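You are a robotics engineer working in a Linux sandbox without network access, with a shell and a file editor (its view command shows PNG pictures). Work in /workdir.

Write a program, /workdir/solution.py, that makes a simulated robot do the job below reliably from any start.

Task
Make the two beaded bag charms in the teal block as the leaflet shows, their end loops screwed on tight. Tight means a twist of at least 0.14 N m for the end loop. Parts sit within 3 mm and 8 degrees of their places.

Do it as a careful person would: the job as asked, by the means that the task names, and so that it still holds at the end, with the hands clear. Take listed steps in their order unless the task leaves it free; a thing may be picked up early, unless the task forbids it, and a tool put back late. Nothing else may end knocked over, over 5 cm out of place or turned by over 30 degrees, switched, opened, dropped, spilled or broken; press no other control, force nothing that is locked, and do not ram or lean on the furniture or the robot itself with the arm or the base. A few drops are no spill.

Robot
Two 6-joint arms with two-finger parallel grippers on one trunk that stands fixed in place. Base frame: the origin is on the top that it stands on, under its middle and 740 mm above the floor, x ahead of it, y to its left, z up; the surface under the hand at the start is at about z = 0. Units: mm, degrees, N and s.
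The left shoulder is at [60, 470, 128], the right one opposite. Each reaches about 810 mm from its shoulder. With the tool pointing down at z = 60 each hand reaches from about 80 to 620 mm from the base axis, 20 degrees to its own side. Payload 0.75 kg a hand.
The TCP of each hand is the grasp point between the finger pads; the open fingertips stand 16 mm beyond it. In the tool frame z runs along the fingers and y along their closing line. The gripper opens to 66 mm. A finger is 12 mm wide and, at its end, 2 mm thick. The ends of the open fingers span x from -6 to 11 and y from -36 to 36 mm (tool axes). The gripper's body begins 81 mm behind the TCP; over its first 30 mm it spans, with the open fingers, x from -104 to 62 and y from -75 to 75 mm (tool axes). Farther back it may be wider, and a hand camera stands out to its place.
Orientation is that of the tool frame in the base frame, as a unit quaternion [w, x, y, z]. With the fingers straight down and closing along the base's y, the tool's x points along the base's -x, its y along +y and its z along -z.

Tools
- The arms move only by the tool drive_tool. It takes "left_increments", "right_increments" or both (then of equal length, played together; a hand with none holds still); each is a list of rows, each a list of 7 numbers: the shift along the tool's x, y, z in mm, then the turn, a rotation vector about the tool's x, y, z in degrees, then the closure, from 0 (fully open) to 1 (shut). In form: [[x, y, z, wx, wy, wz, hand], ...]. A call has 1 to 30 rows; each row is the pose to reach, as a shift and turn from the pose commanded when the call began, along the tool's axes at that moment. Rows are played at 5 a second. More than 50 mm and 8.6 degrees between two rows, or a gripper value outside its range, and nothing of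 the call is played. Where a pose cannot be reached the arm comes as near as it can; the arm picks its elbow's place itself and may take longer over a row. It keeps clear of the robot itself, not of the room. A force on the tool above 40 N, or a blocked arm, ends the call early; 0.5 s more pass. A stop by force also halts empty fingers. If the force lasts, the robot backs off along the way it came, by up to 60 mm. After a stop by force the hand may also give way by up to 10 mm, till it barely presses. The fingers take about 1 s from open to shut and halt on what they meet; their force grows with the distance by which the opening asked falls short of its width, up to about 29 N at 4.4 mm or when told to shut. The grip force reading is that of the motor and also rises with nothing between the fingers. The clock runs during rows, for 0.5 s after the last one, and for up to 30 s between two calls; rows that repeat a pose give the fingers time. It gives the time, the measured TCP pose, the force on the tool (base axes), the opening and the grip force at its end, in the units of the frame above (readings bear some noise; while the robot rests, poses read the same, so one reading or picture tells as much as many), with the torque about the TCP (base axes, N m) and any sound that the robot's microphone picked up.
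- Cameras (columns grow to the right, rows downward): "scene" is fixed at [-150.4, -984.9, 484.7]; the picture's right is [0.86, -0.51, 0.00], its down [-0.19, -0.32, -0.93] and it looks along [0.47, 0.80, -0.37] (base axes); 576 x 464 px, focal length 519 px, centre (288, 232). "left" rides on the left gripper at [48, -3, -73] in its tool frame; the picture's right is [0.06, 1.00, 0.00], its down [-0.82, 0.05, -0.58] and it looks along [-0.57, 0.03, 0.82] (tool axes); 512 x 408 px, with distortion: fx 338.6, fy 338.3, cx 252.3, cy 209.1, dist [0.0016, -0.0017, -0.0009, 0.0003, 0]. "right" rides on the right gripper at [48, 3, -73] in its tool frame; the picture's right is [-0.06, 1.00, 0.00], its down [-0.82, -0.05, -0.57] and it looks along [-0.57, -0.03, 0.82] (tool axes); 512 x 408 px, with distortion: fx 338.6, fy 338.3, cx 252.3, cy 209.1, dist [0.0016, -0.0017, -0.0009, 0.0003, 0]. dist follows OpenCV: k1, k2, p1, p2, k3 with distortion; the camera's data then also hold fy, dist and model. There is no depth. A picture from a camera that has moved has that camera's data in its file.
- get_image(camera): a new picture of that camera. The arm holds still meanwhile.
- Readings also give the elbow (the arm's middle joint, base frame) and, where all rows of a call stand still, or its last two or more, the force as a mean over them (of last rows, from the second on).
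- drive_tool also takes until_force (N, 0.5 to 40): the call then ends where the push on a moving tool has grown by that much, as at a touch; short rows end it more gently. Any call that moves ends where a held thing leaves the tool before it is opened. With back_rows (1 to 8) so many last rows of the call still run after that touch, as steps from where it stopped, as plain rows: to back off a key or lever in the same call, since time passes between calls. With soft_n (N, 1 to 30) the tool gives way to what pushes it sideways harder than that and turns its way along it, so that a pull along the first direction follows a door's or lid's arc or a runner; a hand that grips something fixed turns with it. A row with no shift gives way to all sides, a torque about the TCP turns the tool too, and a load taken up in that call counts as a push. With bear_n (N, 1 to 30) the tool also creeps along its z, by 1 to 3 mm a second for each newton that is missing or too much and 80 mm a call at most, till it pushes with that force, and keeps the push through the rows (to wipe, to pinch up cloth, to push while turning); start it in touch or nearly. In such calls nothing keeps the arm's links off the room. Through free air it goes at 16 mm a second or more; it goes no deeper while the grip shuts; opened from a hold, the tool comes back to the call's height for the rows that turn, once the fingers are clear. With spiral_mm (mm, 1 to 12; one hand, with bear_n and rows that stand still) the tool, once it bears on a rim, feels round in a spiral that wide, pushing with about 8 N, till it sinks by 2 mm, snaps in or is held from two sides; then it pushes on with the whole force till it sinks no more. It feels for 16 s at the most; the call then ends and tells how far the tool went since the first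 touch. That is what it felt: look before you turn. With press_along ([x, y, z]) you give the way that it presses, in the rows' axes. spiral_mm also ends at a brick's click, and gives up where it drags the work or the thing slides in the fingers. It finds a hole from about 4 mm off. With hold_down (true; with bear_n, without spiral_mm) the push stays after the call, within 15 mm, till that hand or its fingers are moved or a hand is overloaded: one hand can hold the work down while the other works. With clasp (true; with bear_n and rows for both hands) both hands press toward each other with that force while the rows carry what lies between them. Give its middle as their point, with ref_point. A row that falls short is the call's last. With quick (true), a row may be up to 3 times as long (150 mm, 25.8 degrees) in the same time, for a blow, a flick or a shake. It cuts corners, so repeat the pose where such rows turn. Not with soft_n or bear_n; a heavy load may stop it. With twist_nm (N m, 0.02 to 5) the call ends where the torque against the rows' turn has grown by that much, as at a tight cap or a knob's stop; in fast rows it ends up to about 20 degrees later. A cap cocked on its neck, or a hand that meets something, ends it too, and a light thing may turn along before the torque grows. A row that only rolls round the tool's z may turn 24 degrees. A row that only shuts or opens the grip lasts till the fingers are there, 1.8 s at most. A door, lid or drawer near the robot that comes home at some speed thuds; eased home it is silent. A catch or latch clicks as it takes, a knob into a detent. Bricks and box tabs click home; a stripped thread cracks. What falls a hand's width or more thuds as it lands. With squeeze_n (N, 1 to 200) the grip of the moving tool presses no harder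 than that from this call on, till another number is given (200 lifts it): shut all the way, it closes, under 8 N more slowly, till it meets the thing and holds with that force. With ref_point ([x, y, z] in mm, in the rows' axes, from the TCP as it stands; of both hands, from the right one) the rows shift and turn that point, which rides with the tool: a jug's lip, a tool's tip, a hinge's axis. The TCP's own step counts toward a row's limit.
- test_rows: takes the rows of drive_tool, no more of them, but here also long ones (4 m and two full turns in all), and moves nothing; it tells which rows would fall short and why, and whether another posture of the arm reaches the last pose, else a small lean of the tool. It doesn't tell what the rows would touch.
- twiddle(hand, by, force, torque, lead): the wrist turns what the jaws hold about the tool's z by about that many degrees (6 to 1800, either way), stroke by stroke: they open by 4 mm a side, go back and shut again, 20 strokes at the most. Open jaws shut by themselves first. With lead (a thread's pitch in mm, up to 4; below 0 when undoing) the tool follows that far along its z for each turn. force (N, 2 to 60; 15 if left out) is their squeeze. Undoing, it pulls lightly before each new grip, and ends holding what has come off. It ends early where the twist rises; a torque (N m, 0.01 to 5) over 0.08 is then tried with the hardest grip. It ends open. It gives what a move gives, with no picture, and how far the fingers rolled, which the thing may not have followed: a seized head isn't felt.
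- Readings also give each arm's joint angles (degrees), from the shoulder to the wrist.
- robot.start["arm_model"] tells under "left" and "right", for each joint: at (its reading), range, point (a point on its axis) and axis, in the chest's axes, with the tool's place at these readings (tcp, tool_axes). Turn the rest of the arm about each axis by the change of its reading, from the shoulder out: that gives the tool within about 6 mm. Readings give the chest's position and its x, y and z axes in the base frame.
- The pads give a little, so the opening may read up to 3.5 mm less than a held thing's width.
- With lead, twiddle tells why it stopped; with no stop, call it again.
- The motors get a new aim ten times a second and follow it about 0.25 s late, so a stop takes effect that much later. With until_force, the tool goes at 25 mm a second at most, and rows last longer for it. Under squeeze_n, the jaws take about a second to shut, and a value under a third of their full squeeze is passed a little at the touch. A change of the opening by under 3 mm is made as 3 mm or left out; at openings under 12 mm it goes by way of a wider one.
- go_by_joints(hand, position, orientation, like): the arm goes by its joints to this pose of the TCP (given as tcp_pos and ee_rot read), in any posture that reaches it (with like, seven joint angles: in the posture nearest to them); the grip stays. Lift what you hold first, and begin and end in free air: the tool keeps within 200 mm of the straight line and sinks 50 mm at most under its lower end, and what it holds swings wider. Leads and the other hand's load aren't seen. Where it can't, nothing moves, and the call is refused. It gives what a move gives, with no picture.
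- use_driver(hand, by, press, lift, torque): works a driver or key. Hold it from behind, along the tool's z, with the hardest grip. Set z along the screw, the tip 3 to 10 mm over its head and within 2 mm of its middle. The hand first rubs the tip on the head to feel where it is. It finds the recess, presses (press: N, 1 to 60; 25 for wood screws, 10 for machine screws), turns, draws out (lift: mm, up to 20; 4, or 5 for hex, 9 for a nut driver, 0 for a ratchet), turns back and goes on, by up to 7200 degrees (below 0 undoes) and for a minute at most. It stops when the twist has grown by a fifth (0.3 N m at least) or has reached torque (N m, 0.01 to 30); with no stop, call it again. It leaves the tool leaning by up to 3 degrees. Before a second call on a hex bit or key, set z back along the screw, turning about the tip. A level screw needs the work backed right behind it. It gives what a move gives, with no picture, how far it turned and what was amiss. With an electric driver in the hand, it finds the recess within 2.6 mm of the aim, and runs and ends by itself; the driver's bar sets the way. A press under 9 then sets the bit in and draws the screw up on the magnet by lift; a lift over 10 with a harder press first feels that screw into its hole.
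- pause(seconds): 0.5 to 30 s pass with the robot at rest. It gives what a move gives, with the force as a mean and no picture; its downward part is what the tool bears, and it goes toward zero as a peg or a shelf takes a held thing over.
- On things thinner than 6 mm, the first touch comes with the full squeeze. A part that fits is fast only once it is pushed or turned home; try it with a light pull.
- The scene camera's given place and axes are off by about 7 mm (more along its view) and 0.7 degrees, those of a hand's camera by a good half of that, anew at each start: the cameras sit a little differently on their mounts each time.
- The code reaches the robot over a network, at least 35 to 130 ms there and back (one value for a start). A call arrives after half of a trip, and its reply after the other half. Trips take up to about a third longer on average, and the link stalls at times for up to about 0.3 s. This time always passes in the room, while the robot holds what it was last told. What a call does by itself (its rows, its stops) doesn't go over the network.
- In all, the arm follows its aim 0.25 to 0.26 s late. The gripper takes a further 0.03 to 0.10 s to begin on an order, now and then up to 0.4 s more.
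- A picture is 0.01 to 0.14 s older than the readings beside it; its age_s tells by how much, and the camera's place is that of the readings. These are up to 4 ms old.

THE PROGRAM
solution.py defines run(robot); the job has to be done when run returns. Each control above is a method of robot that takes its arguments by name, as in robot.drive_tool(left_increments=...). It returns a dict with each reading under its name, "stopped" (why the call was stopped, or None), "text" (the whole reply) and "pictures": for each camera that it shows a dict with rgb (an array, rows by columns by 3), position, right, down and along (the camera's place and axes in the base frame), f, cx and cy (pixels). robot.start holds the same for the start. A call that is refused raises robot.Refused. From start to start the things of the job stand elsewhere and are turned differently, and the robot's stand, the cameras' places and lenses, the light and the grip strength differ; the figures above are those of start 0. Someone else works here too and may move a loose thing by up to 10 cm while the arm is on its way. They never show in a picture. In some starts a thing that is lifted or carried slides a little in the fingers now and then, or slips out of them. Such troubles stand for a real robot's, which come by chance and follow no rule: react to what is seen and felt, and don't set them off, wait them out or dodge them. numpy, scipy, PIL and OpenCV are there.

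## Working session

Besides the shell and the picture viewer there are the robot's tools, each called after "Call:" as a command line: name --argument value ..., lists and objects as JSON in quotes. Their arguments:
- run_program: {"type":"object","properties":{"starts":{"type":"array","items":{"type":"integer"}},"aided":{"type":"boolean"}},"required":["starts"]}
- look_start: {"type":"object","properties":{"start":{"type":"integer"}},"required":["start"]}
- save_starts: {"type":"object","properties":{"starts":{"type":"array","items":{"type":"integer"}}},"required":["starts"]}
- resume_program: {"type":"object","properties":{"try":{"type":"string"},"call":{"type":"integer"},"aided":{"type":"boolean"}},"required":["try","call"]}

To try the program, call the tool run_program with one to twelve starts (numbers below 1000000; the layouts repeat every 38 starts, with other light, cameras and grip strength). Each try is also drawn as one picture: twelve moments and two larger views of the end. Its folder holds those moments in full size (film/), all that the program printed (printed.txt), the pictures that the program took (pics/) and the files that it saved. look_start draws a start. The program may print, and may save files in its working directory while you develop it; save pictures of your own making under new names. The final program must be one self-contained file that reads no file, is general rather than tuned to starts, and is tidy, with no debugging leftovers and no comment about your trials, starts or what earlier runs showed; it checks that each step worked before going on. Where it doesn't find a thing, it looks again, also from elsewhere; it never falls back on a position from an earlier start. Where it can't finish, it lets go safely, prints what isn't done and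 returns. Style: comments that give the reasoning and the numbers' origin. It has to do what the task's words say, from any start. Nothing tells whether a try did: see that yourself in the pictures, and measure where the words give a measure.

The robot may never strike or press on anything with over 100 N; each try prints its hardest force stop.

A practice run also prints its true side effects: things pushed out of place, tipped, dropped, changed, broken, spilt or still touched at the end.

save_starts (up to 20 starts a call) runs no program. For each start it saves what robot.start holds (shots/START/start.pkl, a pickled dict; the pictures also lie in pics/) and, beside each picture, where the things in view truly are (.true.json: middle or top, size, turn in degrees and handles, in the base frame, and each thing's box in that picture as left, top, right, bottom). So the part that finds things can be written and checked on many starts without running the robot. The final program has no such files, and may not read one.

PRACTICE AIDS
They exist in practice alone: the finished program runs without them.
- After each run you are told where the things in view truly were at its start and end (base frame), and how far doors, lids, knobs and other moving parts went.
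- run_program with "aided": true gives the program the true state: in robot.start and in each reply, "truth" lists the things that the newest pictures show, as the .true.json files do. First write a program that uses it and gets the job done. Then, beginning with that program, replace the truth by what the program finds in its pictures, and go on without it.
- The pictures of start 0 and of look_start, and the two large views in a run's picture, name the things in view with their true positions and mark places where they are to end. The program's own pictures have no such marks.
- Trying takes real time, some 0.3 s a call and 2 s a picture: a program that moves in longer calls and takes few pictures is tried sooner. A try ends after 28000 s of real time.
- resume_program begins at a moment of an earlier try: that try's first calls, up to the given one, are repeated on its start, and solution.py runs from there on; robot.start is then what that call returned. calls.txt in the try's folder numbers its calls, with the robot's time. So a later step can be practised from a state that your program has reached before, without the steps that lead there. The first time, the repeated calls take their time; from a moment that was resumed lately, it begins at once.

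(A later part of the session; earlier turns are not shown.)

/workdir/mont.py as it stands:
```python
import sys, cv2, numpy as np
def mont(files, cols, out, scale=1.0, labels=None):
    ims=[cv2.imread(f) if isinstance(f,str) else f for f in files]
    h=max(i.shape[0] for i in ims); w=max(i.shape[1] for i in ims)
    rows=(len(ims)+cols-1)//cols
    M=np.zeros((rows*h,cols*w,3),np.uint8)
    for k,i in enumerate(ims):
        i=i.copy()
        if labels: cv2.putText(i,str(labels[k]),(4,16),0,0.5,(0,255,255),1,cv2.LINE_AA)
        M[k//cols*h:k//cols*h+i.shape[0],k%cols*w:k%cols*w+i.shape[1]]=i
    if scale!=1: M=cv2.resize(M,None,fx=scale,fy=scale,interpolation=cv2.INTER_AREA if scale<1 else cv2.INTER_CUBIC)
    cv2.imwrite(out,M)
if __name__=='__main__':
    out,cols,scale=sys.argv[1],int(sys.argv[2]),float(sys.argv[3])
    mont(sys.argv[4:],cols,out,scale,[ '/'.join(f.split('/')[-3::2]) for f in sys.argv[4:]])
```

View /workdir/tmp/k.png

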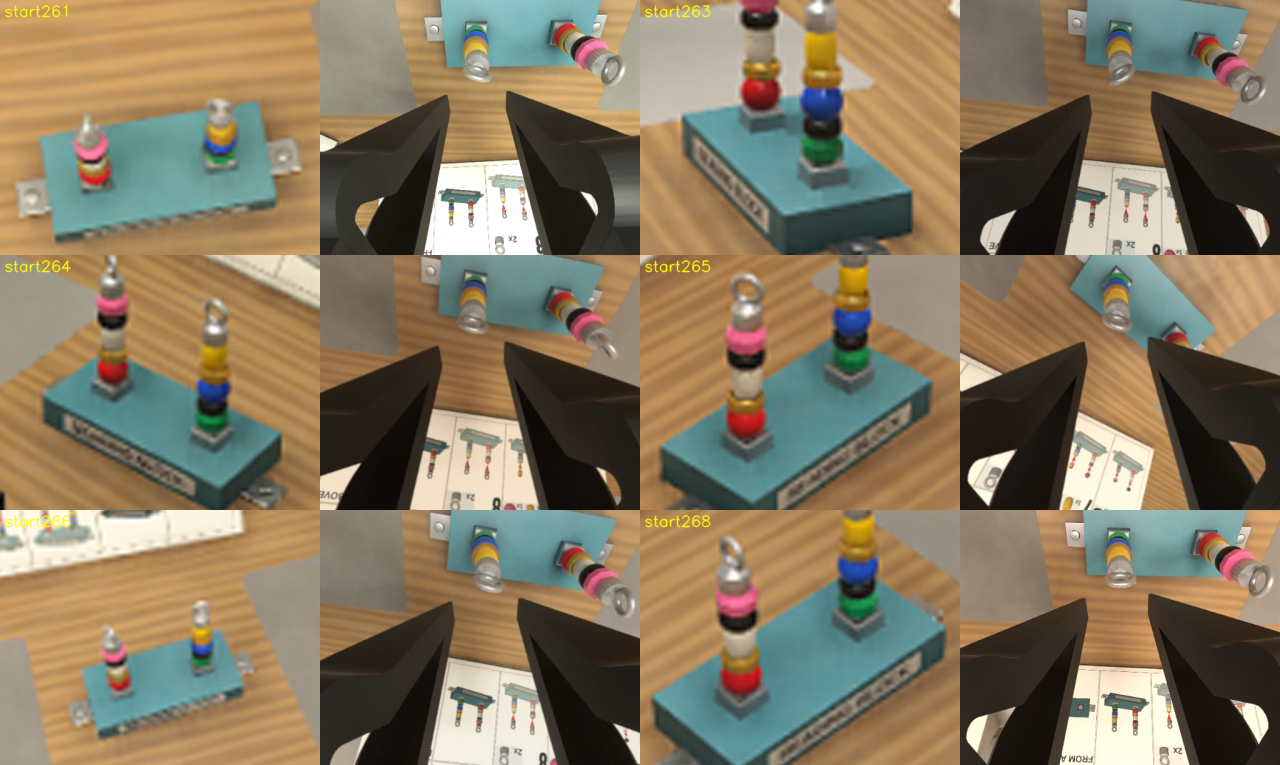

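Call:
run_program --starts '[269,270,271,272,273,274,275]'

```text
start 269: the program ran to its end; ended at 1122 s after 719 calls; force stops 0; side effects: none; picture: runs/049_start269/film.png
truly, at the start (base frame, mm): charm bar middle [188.0, -48.0, 49.0], turned -125.0 degrees; round bead middle [167.0, 34.0, 9.0], turned 58.0 degrees; flat bead middle [135.0, -253.0, 5.0], turned 118.0 degrees; long bead middle [260.0, 151.0, 10.0], turned 176.0 degrees; flat bead middle [189.0, -316.0, 5.0], turned 130.0 degrees; faceted bead middle [381.0, 255.0, 8.0], turned 159.0 degrees; charm bar middle [406.0, -196.0, 49.0], turned -46.0 degrees; faceted bead middle [302.0, -294.0, 8.0], turned -165.0 degrees; flat bead middle [167.0, 215.0, 5.0], turned -94.0 degrees; round bead middle [271.0, 81.0, 9.0], turned 125.0 degrees; flat bead middle [246.0, -405.0, 5.0], turned -48.0 degrees; long bead middle [219.0, -211.0, 10.0], turned 55.0 degrees; end loop middle [386.0, 128.0, 8.0], turned -143.0 degrees; end loop middle [168.0, -201.0, 8.0], turned 85.0 degrees; leaflet middle [556.0, -93.0, 133.0], turned -90.0 degrees
truly, at the end (base frame, mm): charm bar middle [260.0, -48.0, 63.0], turned -92.0 degrees; round bead middle [260.0, -48.0, 43.0], turned 5.0 degrees; flat bead middle [260.0, -48.0, 56.0], turned 39.0 degrees; long bead middle [260.0, -48.0, 71.0], turned -160.0 degrees; flat bead middle [260.0, -132.0, 53.0], turned -125.0 degrees; faceted bead middle [260.0, -49.0, 97.0], turned 151.0 degrees; charm bar middle [260.0, -132.0, 63.0], turned 88.0 degrees; faceted bead middle [260.0, -132.0, 41.0], turned -125.0 degrees; flat bead middle [260.0, -49.0, 85.0], turned -117.0 degrees; round bead middle [260.0, -132.0, 67.0], turned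 -153.0 degrees; flat bead middle [261.0, -132.0, 80.0], turned -25.0 degrees; long bead middle [260.0, -132.0, 95.0], turned 53.0 degrees; end loop middle [259.0, -48.0, 121.0], turned 162.0 degrees; end loop middle [260.0, -133.0, 121.0], turned -66.0 degrees; bead pattern card middle [486.0, -533.0, 133.0], turned -74.0 degrees
Both charms stand in the block, with their end loops tight.

start 270: the program ran to its end; ended at 915 s after 594 calls; force stops 0; side effects: none; picture: runs/049_start270/film.png
truly, at the start (base frame, mm): charm bar middle [278.0, 152.0, 49.0], turned -89.0 degrees; round bead middle [247.0, 218.0, 9.0], turned 140.0 degrees; flat bead middle [123.0, -75.0, 5.0], turned -25.0 degrees; long bead middle [176.0, 55.0, 10.0], turned -85.0 degrees; flat bead middle [368.0, -269.0, 5.0], turned 149.0 degrees; faceted bead middle [437.0, 12.0, 8.0], turned -59.0 degrees; charm bar middle [293.0, -223.0, 49.0], turned -80.0 degrees; faceted bead middle [368.0, -162.0, 8.0], turned 113.0 degrees; flat bead middle [345.0, 277.0, 5.0], turned -59.0 degrees; round bead middle [319.0, 193.0, 9.0], turned -48.0 degrees; flat bead middle [167.0, -218.0, 5.0], turned -57.0 degrees; long bead middle [310.0, -371.0, 10.0], turned 27.0 degrees; end loop middle [181.0, 188.0, 8.0], turned 12.0 degrees; end loop middle [455.0, -131.0, 8.0], turned 46.0 degrees; leaflet middle [604.0, -9.0, 133.0], turned -93.0 degrees
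truly, at the end (base frame, mm): charm bar middle [310.0, 2.0, 63.0], turned -91.0 degrees; round bead middle [310.0, 3.0, 43.0], turned 129.0 degrees; flat bead middle [310.0, 2.0, 56.0], turned -118.0 degrees; long bead middle [310.0, 2.0, 71.0], turned -162.0 degrees; flat bead middle [310.0, -81.0, 53.0], turned -179.0 degrees; faceted bead middle [310.0, 3.0, 97.0], turned -87.0 degrees; charm bar middle [310.0, -82.0, 63.0], turned -2.0 degrees; faceted bead middle [311.0, -82.0, 41.0], turned 129.0 degrees; flat bead middle [310.0, 3.0, 85.0], turned -84.0 degrees; round bead middle [310.0, -82.0, 67.0], turned -12.0 degrees; flat bead middle [310.0, -82.0, 80.0], turned -64.0 degrees; long bead middle [310.0, -82.0, 95.0], turned 67.0 degrees; end loop middle [311.0, 2.0, 121.0], turned -1.0 degrees; end loop middle [311.0, -82.0, 121.0], turned -48.0 degrees; bead pattern card middle [557.0, -460.0, 133.0], turned -79.0 degrees
Both charms stand in the block, with their end loops tight.

start 271: the program ran to its end; ended at 977 s after 605 calls; force stops 0; side effects: none; picture: runs/049_start271/film.png
truly, at the start (base frame, mm): charm bar middle [480.0, 148.0, 49.0], turned -124.0 degrees; round bead middle [237.0, 50.0, 9.0], turned -51.0 degrees; long bead middle [171.0, -16.0, 10.0], turned 167.0 degrees; flat bead middle [212.0, -112.0, 5.0], turned 15.0 degrees; faceted bead middle [545.0, 321.0, 8.0], turned 80.0 degrees; charm bar middle [303.0, -188.0, 49.0], turned -85.0 degrees; faceted bead middle [407.0, -165.0, 8.0], turned 122.0 degrees; flat bead middle [286.0, 15.0, 5.0], turned -118.0 degrees; round bead middle [337.0, 158.0, 9.0], turned 74.0 degrees; flat bead middle [234.0, -261.0, 5.0], turned 91.0 degrees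; long bead middle [274.0, -244.0, 10.0], turned -12.0 degrees; end loop middle [142.0, 47.0, 8.0], turned 1.0 degrees; end loop middle [119.0, -226.0, 8.0], turned 39.0 degrees; leaflet middle [645.0, 11.0, 133.0], turned -92.0 degrees; bead pattern card middle [664.0, -325.0, 133.0], turned -90.0 degrees
truly, at the end (base frame, mm): charm bar middle [360.0, 52.0, 63.0], turned 178.0 degrees; round bead middle [360.0, 53.0, 43.0], turned -48.0 degrees; flat bead middle [360.0, -32.0, 80.0], turned -105.0 degrees; long bead middle [361.0, 52.0, 71.0], turned -175.0 degrees; flat bead middle [360.0, -32.0, 53.0], turned 5.0 degrees; faceted bead middle [361.0, 52.0, 97.0], turned 35.0 degrees; charm bar middle [360.0, -32.0, 63.0], turned -93.0 degrees; faceted bead middle [361.0, -32.0, 41.0], turned 140.0 degrees; flat bead middle [361.0, 52.0, 85.0], turned -99.0 degrees; round bead middle [360.0, -32.0, 67.0], turned -59.0 degrees; flat bead middle [360.0, 52.0, 56.0], turned -135.0 degrees; long bead middle [360.0, -31.0, 95.0], turned 2.0 degrees; end loop middle [360.0, 53.0, 121.0], turned 126.0 degrees; end loop middle [360.0, -33.0, 121.0], turned -52.0 degrees; handbag mirror middle [227.0, -715.0, 37.0], turned -90.0 degrees; sign post middle [403.0, -733.0, 103.0], turned 90.0 degrees
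Both charms stand in the block, with their end loops tight.

start 272: the program ran to its end; ended at 1017 s after 675 calls; force stops 0; side effects: none; picture: runs/049_start272/film.png
truly, at the start (base frame, mm): charm bar middle [195.0, 28.0, 49.0], turned -117.0 degrees; round bead middle [112.0, 121.0, 9.0], turned 72.0 degrees; flat bead middle [288.0, -385.0, 5.0], turned -92.0 degrees; long bead middle [293.0, 101.0, 10.0], turned 28.0 degrees; flat bead middle [262.0, -270.0, 5.0], turned -149.0 degrees; faceted bead middle [179.0, 278.0, 8.0], turned -68.0 degrees; charm bar middle [331.0, -213.0, 49.0], turned -72.0 degrees; faceted bead middle [187.0, -241.0, 8.0], turned -163.0 degrees; flat bead middle [117.0, 55.0, 5.0], turned -42.0 degrees; round bead middle [222.0, 216.0, 9.0], turned 133.0 degrees; flat bead middle [125.0, -313.0, 5.0], turned 0.0 degrees; long bead middle [184.0, -399.0, 10.0], turned -123.0 degrees; end loop middle [141.0, -65.0, 8.0], turned 152.0 degrees; end loop middle [293.0, -339.0, 8.0], turned -3.0 degrees; leaflet middle [512.0, -32.0, 133.0], turned -76.0 degrees; bead pattern card middle [475.0, -375.0, 133.0], turned -91.0 degrees
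truly, at the end (base frame, mm): charm bar middle [260.0, -48.0, 63.0], turned 177.0 degrees; round bead middle [260.0, -48.0, 43.0], turned 122.0 degrees; flat bead middle [260.0, -132.0, 80.0], turned -61.0 degrees; long bead middle [260.0, -48.0, 71.0], turned 8.0 degrees; flat bead middle [261.0, -132.0, 53.0], turned -139.0 degrees; faceted bead middle [260.0, -48.0, 97.0], turned -103.0 degrees; charm bar middle [260.0, -132.0, 63.0], turned -1.0 degrees; faceted bead middle [260.0, -132.0, 41.0], turned -155.0 degrees; flat bead middle [260.0, -48.0, 85.0], turned -89.0 degrees; round bead middle [260.0, -132.0, 67.0], turned 176.0 degrees; flat bead middle [260.0, -48.0, 56.0], turned -117.0 degrees; long bead middle [260.0, -132.0, 95.0], turned -141.0 degrees; end loop middle [259.0, -48.0, 121.0], turned -155.0 degrees; end loop middle [260.0, -133.0, 121.0], turned -94.0 degrees; bead pattern card middle [475.0, -375.0, 133.0], turned -91.0 degrees
Both charms stand in the block, with their end loops tight.

start 273: the program ran to its end; ended at 956 s after 593 calls; force stops 0; side effects: none; picture: runs/049_start273/film.png
truly, at the start (base frame, mm): charm bar middle [288.0, 94.0, 49.0], turned -74.0 degrees; round bead middle [152.0, 381.0, 9.0], turned 35.0 degrees; flat bead middle [312.0, -19.0, 5.0], turned 133.0 degrees; long bead middle [52.0, 181.0, 10.0], turned 123.0 degrees; flat bead middle [278.0, -146.0, 5.0], turned 158.0 degrees; faceted bead middle [108.0, 23.0, 8.0], turned 143.0 degrees; charm bar middle [147.0, -57.0, 49.0], turned -57.0 degrees; faceted bead middle [46.0, -188.0, 8.0], turned 146.0 degrees; flat bead middle [229.0, 251.0, 5.0], turned -106.0 degrees; round bead middle [128.0, 329.0, 9.0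], turned 21.0 degrees; flat bead middle [130.0, -198.0, 5.0], turned 52.0 degrees; long bead middle [177.0, -275.0, 10.0], turned -17.0 degrees; end loop middle [278.0, 161.0, 8.0], turned 161.0 degrees; end loop middle [162.0, -140.0, 8.0], turned -76.0 degrees; bead pattern card middle [400.0, -347.0, 133.0], turned -57.0 degrees; display plan card middle [479.0, -780.0, 133.0], turned -90.0 degrees
truly, at the end (base frame, mm): charm bar middle [210.0, 102.0, 63.0], turned -93.0 degrees; round bead middle [209.0, 102.0, 43.0], turned -119.0 degrees; flat bead middle [210.0, 102.0, 56.0], turned 153.0 degrees; long bead middle [210.0, 102.0, 71.0], turned 136.0 degrees; flat bead middle [210.0, 17.0, 53.0], turned 167.0 degrees; faceted bead middle [210.0, 102.0, 97.0], turned 177.0 degrees; charm bar middle [210.0, 18.0, 63.0], turned 179.0 degrees; faceted bead middle [210.0, 18.0, 41.0], turned 117.0 degrees; flat bead middle [210.0, 102.0, 85.0], turned -130.0 degrees; round bead middle [210.0, 18.0, 67.0], turned -99.0 degrees; end loop middle [210.0, 103.0, 121.0], turned 125.0 degrees; end loop middle [210.0, 17.0, 121.0], turned -94.0 degrees; bead pattern card middle [400.0, -347.0, 133.0], turned -57.0 degrees; round stone middle [220.0, 655.0, 8.0], turned -90.0 degrees; oval stone middle [155.0, 660.0, 8.0], turned -65.0 degrees; frame holder middle [215.0, -750.0, 12.0], turned -90.0 degrees
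Both charms stand in the block, with their end loops tight.

start 274: the program ran to its end; ended at 973 s after 643 calls; force stops 0; side effects: none; picture: runs/049_start274/film.png
truly, at the start (base frame, mm): charm bar middle [442.0, 17.0, 49.0], turned -78.0 degrees; round bead middle [468.0, 60.0, 9.0], turned -104.0 degrees; flat bead middle [390.0, -302.0, 5.0], turned 161.0 degrees; long bead middle [159.0, 153.0, 10.0], turned -2.0 degrees; faceted bead middle [439.0, -40.0, 8.0], turned 45.0 degrees; charm bar middle [420.0, -184.0, 49.0], turned -114.0 degrees; faceted bead middle [242.0, -146.0, 8.0], turned 66.0 degrees; flat bead middle [253.0, 63.0, 5.0], turned 151.0 degrees; round bead middle [380.0, 53.0, 9.0], turned -130.0 degrees; long bead middle [451.0, -278.0, 10.0], turned 109.0 degrees; end loop middle [298.0, 138.0, 8.0], turned -16.0 degrees; end loop middle [372.0, -203.0, 8.0], turned 132.0 degrees; leaflet middle [607.0, -29.0, 133.0], turned -92.0 degrees; bead pattern card middle [564.0, -446.0, 133.0], turned -74.0 degrees
truly, at the end (base frame, mm): charm bar middle [310.0, 2.0, 63.0], turned -92.0 degrees; round bead middle [310.0, 2.0, 43.0], turned -73.0 degrees; flat bead middle [310.0, -82.0, 80.0], turned 164.0 degrees; long bead middle [310.0, 2.0, 71.0], turned 6.0 degrees; flat bead middle [310.0, -82.0, 53.0], turned -19.0 degrees; faceted bead middle [310.0, 2.0, 97.0], turned -23.0 degrees; charm bar middle [310.0, -82.0, 63.0], turned -92.0 degrees; faceted bead middle [310.0, -82.0, 41.0], turned 30.0 degrees; flat bead middle [311.0, 2.0, 85.0], turned 152.0 degrees; round bead middle [310.0, -82.0, 67.0], turned -152.0 degrees; flat bead middle [310.0, 1.0, 56.0], turned -152.0 degrees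; long bead middle [310.0, -82.0, 95.0], turned 131.0 degrees; end loop middle [311.0, 2.0, 121.0], turned -20.0 degrees; end loop middle [311.0, -81.0, 121.0], turned 44.0 degrees; bead pattern card middle [564.0, -446.0, 133.0], turned -74.0 degrees; sign post middle [353.0, -783.0, 103.0], turned 90.0 degrees
Both charms stand in the block, with their end loops tight.

start 275: the program ran to its end; ended at 873 s after 545 calls; force stops 0; side effects: none; picture: runs/049_start275/film.png
truly, at the start (base frame, mm): charm bar middle [159.0, 112.0, 49.0], turned -83.0 degrees; round bead middle [154.0, 232.0, 9.0], turned 156.0 degrees; flat bead middle [99.0, -35.0, 5.0], turned 32.0 degrees; long bead middle [242.0, 188.0, 10.0], turned 7.0 degrees; flat bead middle [-1.0, -96.0, 5.0], turned 19.0 degrees; faceted bead middle [311.0, 295.0, 8.0], turned -25.0 degrees; charm bar middle [255.0, -163.0, 49.0], turned -62.0 degrees; faceted bead middle [311.0, -271.0, 8.0], turned -11.0 degrees; flat bead middle [295.0, 50.0, 5.0], turned -27.0 degrees; round bead middle [360.0, -66.0, 9.0], turned 152.0 degrees; flat bead middle [279.0, -51.0, 5.0], turned 79.0 degrees; long bead middle [168.0, -100.0, 10.0], turned 50.0 degrees; end loop middle [191.0, 159.0, 8.0], turned -113.0 degrees; end loop middle [138.0, -187.0, 8.0], turned 81.0 degrees; leaflet middle [508.0, 28.0, 133.0], turned -89.0 degrees; bead pattern card middle [493.0, -314.0, 133.0], turned -84.0 degrees
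truly, at the end (base frame, mm): charm bar middle [210.0, 52.0, 63.0], turned -91.0 degrees; round bead middle [210.0, 53.0, 43.0], turned 158.0 degrees; flat bead middle [209.0, 53.0, 56.0], turned 31.0 degrees; long bead middle [210.0, 53.0, 71.0], turned -13.0 degrees; flat bead middle [210.0, -33.0, 53.0], turned -5.0 degrees; faceted bead middle [210.0, 53.0, 97.0], turned -66.0 degrees; charm bar middle [210.0, -32.0, 63.0], turned -1.0 degrees; faceted bead middle [210.0, -33.0, 41.0], turned 21.0 degrees; flat bead middle [209.0, 53.0, 85.0], turned -71.0 degrees; round bead middle [211.0, -33.0, 67.0], turned 139.0 degrees; flat bead middle [211.0, -32.0, 80.0], turned 87.0 degrees; long bead middle [211.0, -32.0, 95.0], turned 33.0 degrees; end loop middle [211.0, 52.0, 121.0], turned -7.0 degrees; end loop middle [210.0, -33.0, 121.0], turned -96.0 degrees; bead pattern card middle [493.0, -314.0, 133.0], turned -84.0 degrees; sign post middle [253.0, -733.0, 103.0], turned 90.0 degrees
Both charms stand in the block, with their end loops tight.
```

```bash
cd /workdir && cat endv.py && python3 endv.py 049
```

```text
# python3 endv.py 037 : last hand picture, and the teal block in the last film frame, enlarged
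import sys,glob,cv2,numpy as np
from mont import mont
ims=[];L=[]
for d in sorted(sum((glob.glob(f'runs/{a}_start*') for a in sys.argv[1:]),[])):
    f=max(glob.glob(d+'/film/*.png')); im=cv2.imread(f); b,g,r=[im[...,i].astype(float) for i in range(3)]
    m=((g+b)/2-r>0.15*g)&(abs(g-b)<0.25*g)&(g>60); m[:110]=0
    n,l,st,c=cv2.connectedComponentsWithStats(cv2.morphologyEx(m.astype(np.uint8),cv2.MORPH_CLOSE,np.ones((7,7))))
    x,y=c[1+st[1:,4].argmax()]; k=3.6
    ims.append(cv2.warpAffine(im,np.array([[k,0,160-k*x],[0,k,150-k*(y-6)]]),(320,255),flags=cv2.INTER_CUBIC)); L.append(d[9:])
    ims.append(cv2.resize(cv2.imread(max(glob.glob(d+'/pics/*.png'))),(320,255),interpolation=cv2.INTER_AREA)); L.append('')
mont(ims,4,'tmp/k.png',labels=L)
```

View /workdir/tmp/k.png

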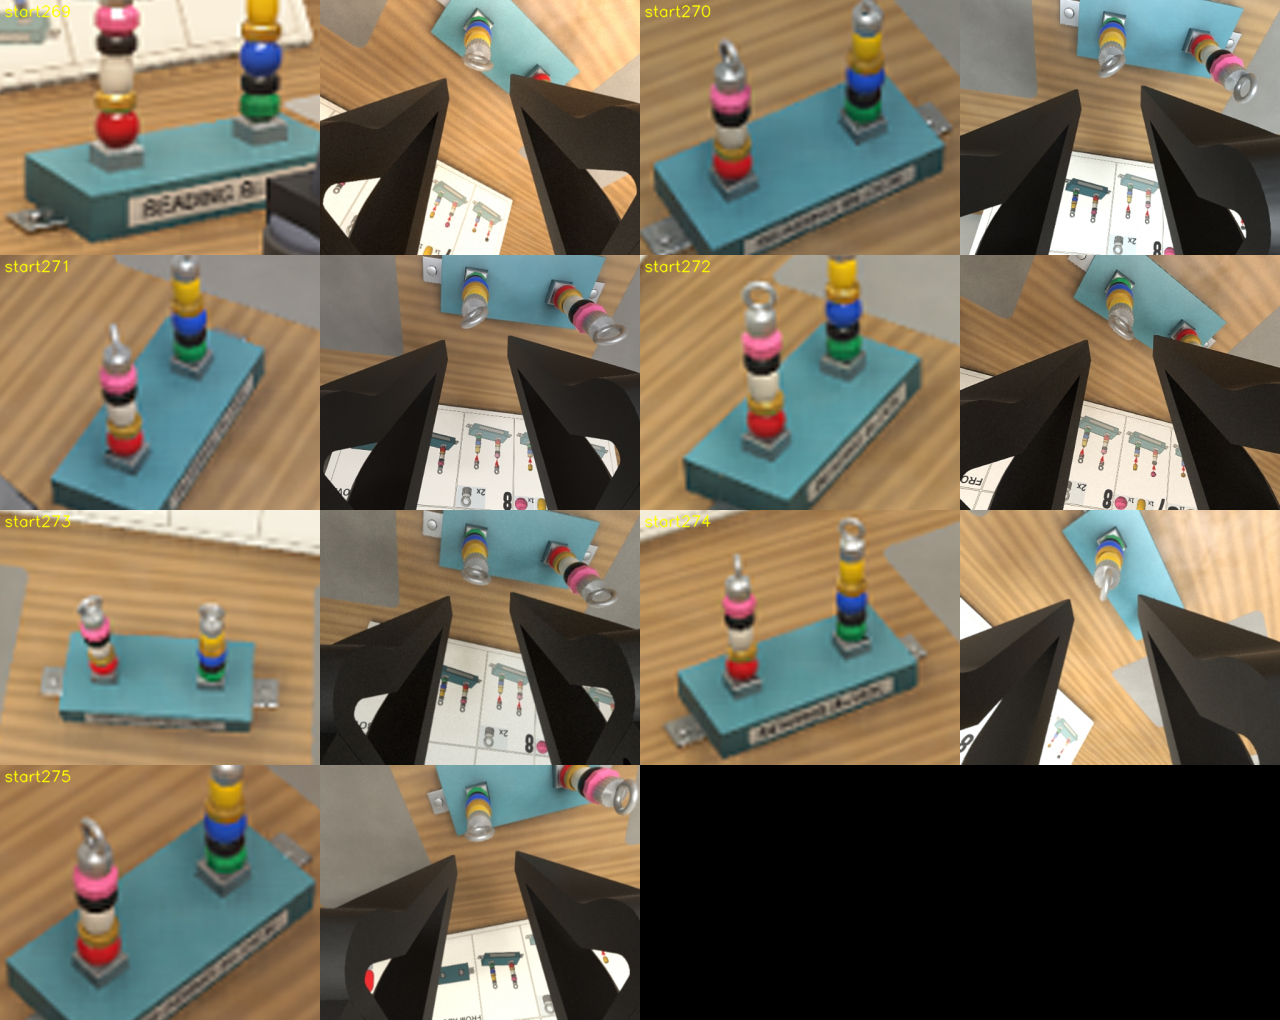

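Call:
run_program --starts '[277,278,279,280,281,282,283]'

```text
start 277: the program ran to its end; ended at 939 s after 603 calls; force stops 0; side effects: none; picture: runs/050_start277/film.png
truly, at the start (base frame, mm): charm bar middle [350.0, 247.0, 49.0], turned -132.0 degrees; round bead middle [318.0, 308.0, 9.0], turned 79.0 degrees; flat bead middle [3.0, -119.0, 5.0], turned -5.0 degrees; long bead middle [205.0, 314.0, 10.0], turned 158.0 degrees; flat bead middle [345.0, 24.0, 5.0], turned -142.0 degrees; faceted bead middle [397.0, 205.0, 8.0], turned -89.0 degrees; charm bar middle [328.0, -112.0, 49.0], turned -49.0 degrees; faceted bead middle [266.0, -102.0, 8.0], turned 41.0 degrees; flat bead middle [78.0, 64.0, 5.0], turned -93.0 degrees; round bead middle [339.0, 93.0, 9.0], turned -154.0 degrees; flat bead middle [410.0, -57.0, 5.0], turned 34.0 degrees; long bead middle [387.0, 20.0, 10.0], turned 27.0 degrees; end loop middle [175.0, 140.0, 8.0], turned 174.0 degrees; end loop middle [107.0, 10.0, 8.0], turned -57.0 degrees; bead pattern card middle [496.0, -298.0, 133.0], turned -53.0 degrees; sign post middle [303.0, -683.0, 103.0], turned 90.0 degrees
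truly, at the end (base frame, mm): charm bar middle [260.0, 102.0, 63.0], turned 177.0 degrees; flat bead middle [259.0, 18.0, 80.0], turned -69.0 degrees; flat bead middle [260.0, 18.0, 53.0], turned -130.0 degrees; faceted bead middle [259.0, 102.0, 97.0], turned -114.0 degrees; charm bar middle [260.0, 18.0, 63.0], turned -2.0 degrees; faceted bead middle [259.0, 18.0, 41.0], turned 33.0 degrees; round bead middle [259.0, 18.0, 67.0], turned -145.0 degrees; flat bead middle [260.0, 102.0, 56.0], turned 108.0 degrees; long bead middle [259.0, 18.0, 95.0], turned 121.0 degrees; end loop middle [261.0, 102.0, 121.0], turned -8.0 degrees; end loop middle [260.0, 17.0, 121.0], turned -119.0 degrees; sign post middle [303.0, -683.0, 103.0], turned 90.0 degrees; bead pattern card middle [496.0, -297.0, 133.0], turned -54.0 degrees; round stone middle [270.0, 655.0, 8.0], turned -90.0 degrees; oval stone middle [205.0, 660.0, 8.0], turned -65.0 degrees; frame holder middle [265.0, -750.0, 12.0], turned -90.0 degrees
Both charms stand in the block, with their end loops tight.

start 278: the program ran to its end; ended at 999 s after 619 calls; force stops 0; side effects: none; picture: runs/050_start278/film.png
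truly, at the start (base frame, mm): charm bar middle [259.0, 227.0, 49.0], turned -121.0 degrees; round bead middle [351.0, 1.0, 9.0], turned -138.0 degrees; flat bead middle [375.0, -158.0, 5.0], turned -121.0 degrees; long bead middle [313.0, 126.0, 10.0], turned 137.0 degrees; flat bead middle [143.0, -48.0, 5.0], turned -79.0 degrees; faceted bead middle [320.0, 266.0, 8.0], turned 71.0 degrees; charm bar middle [364.0, -46.0, 49.0], turned -45.0 degrees; faceted bead middle [149.0, 22.0, 8.0], turned 34.0 degrees; flat bead middle [195.0, 263.0, 5.0], turned -55.0 degrees; round bead middle [145.0, 232.0, 9.0], turned -11.0 degrees; flat bead middle [170.0, -193.0, 5.0], turned 136.0 degrees; long bead middle [309.0, -36.0, 10.0], turned 170.0 degrees; end loop middle [346.0, 200.0, 8.0], turned 104.0 degrees; end loop middle [185.0, -128.0, 8.0], turned 175.0 degrees; leaflet middle [554.0, 91.0, 133.0], turned -93.0 degrees; bead pattern card middle [454.0, -324.0, 133.0], turned -113.0 degrees
truly, at the end (base frame, mm): charm bar middle [260.0, 102.0, 63.0], turned 177.0 degrees; flat bead middle [259.0, 102.0, 56.0], turned -41.0 degrees; flat bead middle [260.0, 18.0, 53.0], turned -27.0 degrees; faceted bead middle [260.0, 102.0, 97.0], turned 48.0 degrees; charm bar middle [260.0, 18.0, 63.0], turned -92.0 degrees; faceted bead middle [260.0, 18.0, 41.0], turned 63.0 degrees; round bead middle [260.0, 18.0, 67.0], turned -13.0 degrees; flat bead middle [260.0, 17.0, 80.0], turned 126.0 degrees; long bead middle [260.0, 18.0, 95.0], turned -119.0 degrees; end loop middle [261.0, 102.0, 121.0], turned -9.0 degrees; end loop middle [259.0, 18.0, 121.0], turned -170.0 degrees; bead pattern card middle [454.0, -324.0, 133.0], turned -113.0 degrees; round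 stone middle [270.0, 655.0, 8.0], turned -90.0 degrees; oval stone middle [205.0, 660.0, 8.0], turned -65.0 degrees; frame holder middle [265.0, -750.0, 12.0], turned -90.0 degrees
Both charms stand in the block, with their end loops tight.

start 279: the program ran to its end; ended at 855 s after 570 calls; force stops 0; side effects: none; picture: runs/050_start279/film.png
truly, at the start (base frame, mm): charm bar middle [296.0, 83.0, 49.0], turned -123.0 degrees; round bead middle [131.0, 4.0, 9.0], turned -132.0 degrees; flat bead middle [380.0, -97.0, 5.0], turned -69.0 degrees; long bead middle [336.0, 188.0, 10.0], turned 0.0 degrees; flat bead middle [267.0, -142.0, 5.0], turned -138.0 degrees; faceted bead middle [349.0, 147.0, 8.0], turned 154.0 degrees; charm bar middle [261.0, -205.0, 49.0], turned -83.0 degrees; faceted bead middle [323.0, -151.0, 8.0], turned 60.0 degrees; flat bead middle [345.0, -38.0, 5.0], turned 65.0 degrees; round bead middle [346.0, 25.0, 9.0], turned -58.0 degrees; flat bead middle [300.0, -47.0, 5.0], turned -42.0 degrees; long bead middle [122.0, -92.0, 10.0], turned 116.0 degrees; end loop middle [276.0, 192.0, 8.0], turned 63.0 degrees; end loop middle [221.0, -254.0, 8.0], turned -105.0 degrees; leaflet middle [514.0, -40.0, 133.0], turned -90.0 degrees; bead pattern card middle [441.0, -476.0, 133.0], turned -80.0 degrees
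truly, at the end (base frame, mm): charm bar middle [210.0, 2.0, 63.0], turned 178.0 degrees; round bead middle [210.0, 2.0, 43.0], turned -151.0 degrees; flat bead middle [210.0, -83.0, 80.0], turned -102.0 degrees; long bead middle [210.0, 2.0, 71.0], turned -23.0 degrees; flat bead middle [210.0, -82.0, 53.0], turned -88.0 degrees; faceted bead middle [210.0, 2.0, 97.0], turned 121.0 degrees; charm bar middle [210.0, -82.0, 63.0], turned -93.0 degrees; faceted bead middle [210.0, -82.0, 41.0], turned 88.0 degrees; flat bead middle [210.0, 2.0, 85.0], turned 6.0 degrees; round bead middle [211.0, -82.0, 67.0], turned -57.0 degrees; flat bead middle [210.0, 2.0, 56.0], turned -70.0 degrees; long bead middle [211.0, -82.0, 95.0], turned 97.0 degrees; end loop middle [211.0, 2.0, 121.0], turned 22.0 degrees; end loop middle [210.0, -83.0, 121.0], turned -98.0 degrees; bead pattern card middle [441.0, -476.0, 133.0], turned -80.0 degrees; sign post middle [253.0, -783.0, 103.0], turned 90.0 degrees
Both charms stand in the block, with their end loops tight.

start 280: the program ran to its end; ended at 911 s after 576 calls; force stops 0; side effects: none; picture: runs/050_start280/film.png
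truly, at the start (base frame, mm): charm bar middle [152.0, 170.0, 49.0], turned -118.0 degrees; round bead middle [175.0, 316.0, 9.0], turned -160.0 degrees; long bead middle [291.0, 377.0, 10.0], turned 73.0 degrees; flat bead middle [357.0, -29.0, 5.0], turned 21.0 degrees; faceted bead middle [346.0, 103.0, 8.0], turned -148.0 degrees; charm bar middle [184.0, -91.0, 49.0], turned -83.0 degrees; faceted bead middle [156.0, -143.0, 8.0], turned 158.0 degrees; flat bead middle [142.0, 46.0, 5.0], turned 92.0 degrees; round bead middle [217.0, 195.0, 9.0], turned 167.0 degrees; flat bead middle [138.0, -96.0, 5.0], turned 80.0 degrees; long bead middle [303.0, -118.0, 10.0], turned -78.0 degrees; end loop middle [224.0, 297.0, 8.0], turned 170.0 degrees; end loop middle [88.0, -268.0, 8.0], turned 67.0 degrees; leaflet middle [506.0, 57.0, 133.0], turned -91.0 degrees; round stone middle [220.0, 655.0, 8.0], turned -90.0 degrees; oval stone middle [155.0, 660.0, 8.0], turned -65.0 degrees
truly, at the end (base frame, mm): charm bar middle [210.0, 102.0, 63.0], turned -93.0 degrees; round bead middle [210.0, 101.0, 43.0], turned 175.0 degrees; flat bead middle [210.0, 18.0, 80.0], turned 95.0 degrees; long bead middle [209.0, 102.0, 71.0], turned 26.0 degrees; flat bead middle [210.0, 18.0, 53.0], turned -8.0 degrees; faceted bead middle [209.0, 102.0, 97.0], turned -164.0 degrees; charm bar middle [210.0, 18.0, 63.0], turned -2.0 degrees; faceted bead middle [210.0, 17.0, 41.0], turned 147.0 degrees; flat bead middle [210.0, 102.0, 85.0], turned 116.0 degrees; round bead middle [211.0, 18.0, 67.0], turned -172.0 degrees; flat bead middle [210.0, 102.0, 56.0], turned 94.0 degrees; long bead middle [210.0, 18.0, 95.0], turned 7.0 degrees; end loop middle [211.0, 102.0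, 121.0], turned -30.0 degrees; end loop middle [209.0, 18.0, 121.0], turned -174.0 degrees; bead pattern card middle [466.0, -340.0, 133.0], turned -106.0 degrees; round stone middle [220.0, 655.0, 8.0], turned -90.0 degrees
Both charms stand in the block, with their end loops tight.

start 281: the program ran to its end; ended at 981 s after 638 calls; force stops 0; side effects: none; picture: runs/050_start281/film.png
truly, at the start (base frame, mm): charm bar middle [364.0, 185.0, 49.0], turned -124.0 degrees; round bead middle [320.0, 333.0, 9.0], turned 119.0 degrees; long bead middle [333.0, 142.0, 10.0], turned 174.0 degrees; flat bead middle [-22.0, -152.0, 5.0], turned -163.0 degrees; faceted bead middle [315.0, 247.0, 8.0], turned 100.0 degrees; charm bar middle [255.0, -125.0, 49.0], turned -97.0 degrees; faceted bead middle [205.0, -204.0, 8.0], turned -159.0 degrees; flat bead middle [-9.0, 256.0, 5.0], turned 149.0 degrees; round bead middle [151.0, 344.0, 9.0], turned -114.0 degrees; flat bead middle [354.0, 100.0, 5.0], turned 106.0 degrees; long bead middle [302.0, -239.0, 10.0], turned 136.0 degrees; end loop middle [156.0, 294.0, 8.0], turned -177.0 degrees; end loop middle [172.0, -80.0, 8.0], turned -92.0 degrees; bead pattern card middle [374.0, -411.0, 133.0], turned -68.0 degrees; display plan card middle [479.0, -780.0, 133.0], turned -90.0 degrees; sign post middle [253.0, -683.0, 103.0], turned 90.0 degrees
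truly, at the end (base frame, mm): charm bar middle [210.0, 102.0, 63.0], turned -91.0 degrees; round bead middle [210.0, 102.0, 43.0], turned 77.0 degrees; long bead middle [211.0, 102.0, 71.0], turned 154.0 degrees; faceted bead middle [210.0, 102.0, 97.0], turned 64.0 degrees; flat bead middle [210.0, 102.0, 85.0], turned -175.0 degrees; flat bead middle [211.0, 101.0, 56.0], turned 83.0 degrees; end loop middle [211.0, 102.0, 121.0], turned -1.0 degrees; end loop middle [210.0, 17.0, 121.0], turned -87.0 degrees; bead pattern card middle [404.0, -387.0, 133.0], turned -83.0 degrees; sign post middle [253.0, -683.0, 103.0], turned 90.0 degrees; sign post middle [205.0, -715.0, 103.0], turned 90.0 degrees; round stone middle [220.0, 655.0, 8.0], turned -90.0 degrees; oval stone middle [155.0, 660.0, 8.0], turned -65.0 degrees; handbag mirror middle [35.0, -665.0, 37.0], turned -90.0 degrees; frame holder middle [215.0, -750.0, 12.0], turned -90.0 degrees
Both charms stand in the block, with their end loops tight.

start 282: the program ran to its end; ended at 931 s after 586 calls; force stops 0; side effects: none; picture: runs/050_start282/film.png
truly, at the start (base frame, mm): charm bar middle [421.0, -4.0, 49.0], turned -131.0 degrees; round bead middle [221.0, 364.0, 9.0], turned 21.0 degrees; flat bead middle [419.0, -272.0, 5.0], turned -104.0 degrees; long bead middle [323.0, 121.0, 10.0], turned 22.0 degrees; flat bead middle [266.0, -261.0, 5.0], turned -30.0 degrees; faceted bead middle [184.0, -13.0, 8.0], turned -70.0 degrees; charm bar middle [267.0, -198.0, 49.0], turned -44.0 degrees; faceted bead middle [366.0, -277.0, 8.0], turned -36.0 degrees; flat bead middle [383.0, 232.0, 5.0], turned 32.0 degrees; round bead middle [422.0, 81.0, 9.0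], turned 62.0 degrees; flat bead middle [382.0, -360.0, 5.0], turned -36.0 degrees; long bead middle [246.0, 4.0, 10.0], turned -98.0 degrees; end loop middle [379.0, 178.0, 8.0], turned -101.0 degrees; end loop middle [307.0, -320.0, 8.0], turned 23.0 degrees; leaflet middle [605.0, -44.0, 133.0], turned -87.0 degrees; bead pattern card middle [614.0, -375.0, 133.0], turned -90.0 degrees
truly, at the end (base frame, mm): charm bar middle [310.0, 2.0, 63.0], turned -3.0 degrees; round bead middle [310.0, 2.0, 43.0], turned -2.0 degrees; flat bead middle [311.0, 2.0, 56.0], turned -123.0 degrees; faceted bead middle [311.0, 2.0, 97.0], turned -135.0 degrees; charm bar middle [310.0, -82.0, 63.0], turned -3.0 degrees; faceted bead middle [310.0, -82.0, 41.0], turned -13.0 degrees; round bead middle [310.0, -82.0, 67.0], turned 104.0 degrees; flat bead middle [310.0, -82.0, 80.0], turned -3.0 degrees; long bead middle [310.0, -82.0, 95.0], turned 23.0 degrees; end loop middle [309.0, 2.0, 121.0], turned 153.0 degrees; end loop middle [310.0, -83.0, 121.0], turned -69.0 degrees; bead pattern card middle [614.0, -375.0, 133.0], turned -90.0 degrees
Both charms stand in the block, with their end loops tight.

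start 283: the program ran to its end; ended at 957 s after 618 calls; force stops 0; side effects: none; picture: runs/050_start283/film.png
truly, at the start (base frame, mm): charm bar middle [206.0, 129.0, 49.0], turned -85.0 degrees; round bead middle [387.0, 20.0, 9.0], turned -99.0 degrees; flat bead middle [187.0, -326.0, 5.0], turned 120.0 degrees; long bead middle [348.0, -55.0, 10.0], turned -34.0 degrees; flat bead middle [17.0, -331.0, 5.0], turned 104.0 degrees; faceted bead middle [370.0, 193.0, 8.0], turned -49.0 degrees; charm bar middle [247.0, -164.0, 49.0], turned -82.0 degrees; faceted bead middle [193.0, -383.0, 8.0], turned -14.0 degrees; flat bead middle [161.0, 282.0, 5.0], turned -174.0 degrees; round bead middle [33.0, 85.0, 9.0], turned -94.0 degrees; flat bead middle [365.0, -197.0, 5.0], turned -117.0 degrees; long bead middle [155.0, -249.0, 10.0], turned -138.0 degrees; end loop middle [92.0, -78.0, 8.0], turned -83.0 degrees; end loop middle [345.0, -282.0, 8.0], turned -8.0 degrees; leaflet middle [543.0, -31.0, 133.0], turned -92.0 degrees; bead pattern card middle [518.0, -421.0, 133.0], turned -66.0 degrees
truly, at the end (base frame, mm): charm bar middle [260.0, 2.0, 63.0], turned -92.0 degrees; round bead middle [260.0, 2.0, 43.0], turned -115.0 degrees; flat bead middle [261.0, -82.0, 80.0], turned 138.0 degrees; long bead middle [260.0, 2.0, 71.0], turned -33.0 degrees; flat bead middle [260.0, -83.0, 53.0], turned 150.0 degrees; faceted bead middle [261.0, 2.0, 97.0], turned -165.0 degrees; charm bar middle [260.0, -82.0, 63.0], turned -92.0 degrees; faceted bead middle [260.0, -83.0, 41.0], turned 50.0 degrees; flat bead middle [260.0, 2.0, 85.0], turned 143.0 degrees; round bead middle [260.0, -83.0, 67.0], turned -117.0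 degrees; flat bead middle [260.0, 2.0, 56.0], turned -99.0 degrees; end loop middle [261.0, 2.0, 121.0], turned -18.0 degrees; end loop middle [260.0, -83.0, 121.0], turned -94.0 degrees; round stone middle [270.0, 555.0, 8.0], turned -90.0 degrees; oval stone middle [205.0, 560.0, 8.0], turned -65.0 degrees; bead pattern card middle [518.0, -421.0, 133.0], turned -66.0 degrees
Both charms stand in the block, with their end loops tight.
```

```bash
cd /workdir && python3 endv.py 050; ls runs/050_start281/film; ls runs/050_start281/pics | wc -l; ls runs/050_start281/pics | head -8; cat z23.py; cat off.py
```

```text
00_0s.png
01_39s.png
02_72s.png
03_124s.png
04_180s.png
05_253s.png
06_319s.png
07_437s.png
08_600s.png
09_787s.png
10_874s.png
11_981s.png
192
000_left.json
000_left.png
000_right.json
000_right.png
000_scene.json
000_scene.png
009_left.json
009_left.png
from off import *
import os
P=np.array([379.5,-293.5,8]); ims=[]; L=[]
for f in sorted(glob.glob('runs/043_start267/pics/*_[lr]*.png'),key=lambda f:int(os.path.basename(f).split('_')[0])):
    pic=json.load(open(f[:-3]+'json')); pic['rgb']=cv2.imread(f)[...,::-1].copy(); v=View(pic)
    u=v.project(P)
    if (P-v.place)@v.axes[:,2]>0 and 0<u[0]<512 and 0<u[1]<408 and v.scale(P)>0.6:
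        ims.append(crop(v,Part('loop',P,np.eye(3)),45,190,draw=False)); L.append(os.path.basename(f)[:-4][:5]+' %.1f'%v.scale(P))
print(len(ims)); mont(ims[:48],8,'tmp/k.png',labels=L[:48])
import glob,pickle,time,json,sys
for f in sorted(glob.glob('/workdir/src/[a-y]*.py')): exec(open(f).read())
np.set_printoptions(precision=2,suppress=True,linewidth=170)
from mont import mont
def load(run,start=0):
    D=pickle.load(open(f'runs/{run}/log.pkl','rb'))
    class Rb: pass
    Rb.start=D.get('start') or pickle.load(open(f'shots/{start}/start.pkl','rb'))
    link=Link(Rb); arms={s:Arm(link,s) for s in('left','right')}
    for a,(o,m) in zip(arms.values(),D['cal']): a.offsets,a.mount=o,m
    V=[]
    for i,(n,k,r) in enumerate(D['log']):
        if 'left_tcp_pos' in r: link.readings=r
        if n=='get_image' and k['camera']!='scene':
            a=arms[k['camera']]; v=View(r['pictures'][a.side],a.joints()); a.locate(v); v.side=a.side; v.arm=a; v.width=a.read('width'); v.mask_fingers(); v.r=link.readings; v.truth=r.get('truth'); v.i=i; v.poses={s:b.pose() for s,b in arms.items()}; V.append(v)
    return D,arms,V
def bgr(v): return np.clip(v.rgb[...,::-1],0,255).astype(np.uint8).copy()
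def ortho(v,o,a,b,ra,rb,k,grid=20,gamma=1):
    g=np.meshgrid(np.arange(*ra,1/k),np.arange(*rb,1/k)); P=o+g[0][...,None]*a+g[1][...,None]*b
    im=(255*(np.clip(sample(v.rgb,v.project(P))[...,::-1],0,255)/255)**gamma).astype(np.uint8).copy()
    for t in range(ra[0],ra[1],grid): x=int((t-ra[0])*k); cv2.line(im,(x,0),(x,12 if grid<10 else 9999),(0,255,0),1); cv2.putText(im,str(t),(x+2,22),0,0.4,(0,0,255))
    for t in range(rb[0],rb[1],grid): y=int((t-rb[0])*k); cv2.line(im,(0,y),(12 if grid<10 else 9999,y),(0,255,0),1); cv2.putText(im,str(t),(14,y+4),0,0.4,(0,0,255))
    return im
def crop(v,part,half=22,size=300,draw=True):
    c=v.project(part.place); k=size/2/(half*v.scale(part.place))
    M=np.array([[k,0,size/2-k*c[0]],[0,k,size/2-k*c[1]]]); im=cv2.warpAffine(bgr(v),M,(size,size),flags=cv2.INTER_CUBIC)
    if draw:
        for u in (v.project(part.place+part.edges(v)[0])-c)*k+size/2: cv2.circle(im,(int(u[0]*4),int(u[1]*4)),5,(0,255,0) if part.kind!='green' else (0,0,255),-1,cv2.LINE_AA,2)
    return im
def loadcal(s):
    D,arms,V=load(f'015_start{s}'); A=list(arms.values()); E,b,T=pickle.load(open('tmp/cal15.pkl','rb'))[s]
    for a,e in zip(A,E): a.correct(e); a.fingertips=see_fingertips([v for v in V if v.arm is a])
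    for v in V: v.arm.locate(v); v.mask_fingers()
    return A,V,b,T
def load2(run):
    """new log format -> job (calibrated), views by call number, D"""
    D=pickle.load(open(f'runs/{run}/log.pkl','rb'))
    class Rb: pass
    Rb.start=D['start']; job=Job(Rb); job.block=D['block']
    for a,e in zip(job.arms,D['errors']): a.correct(e); a.lens.mask_fingers()
    V={}
    for d in D['views']:
        pic=dict(d['picture']); pic['rgb']=cv2.imdecode(pic['rgb'],1)
        a=job.arms[d['side']=='right']; v=View(pic,d['q']); v.arm=a; v.width=d['width']; a.locate(v); v.mask_fingers(); v.truth=d['truth']; v.call=d['call']; V[d['call']]=v
    return job,V,D
def note(*a): print(*a)
def keep(*a): pass
def from_pic(job,f):
    """a view from a saved picture of a final-build run, with the job's calibration"""
    pic=json.load(open(f[:-3]+'json')); pic['rgb']=cv2.imread(f)[...,::-1].copy(); a=job.arms['right' in f.split('/')[-1]]
    v=View(pic); R=v.axes@a.given_mount[1].T; p=v.place-R@a.given_mount[0]
    v.q=inverse(a.side,p,R); v.arm=a; v.width=66; a.locate(v); v.mask_fingers(); return v
```

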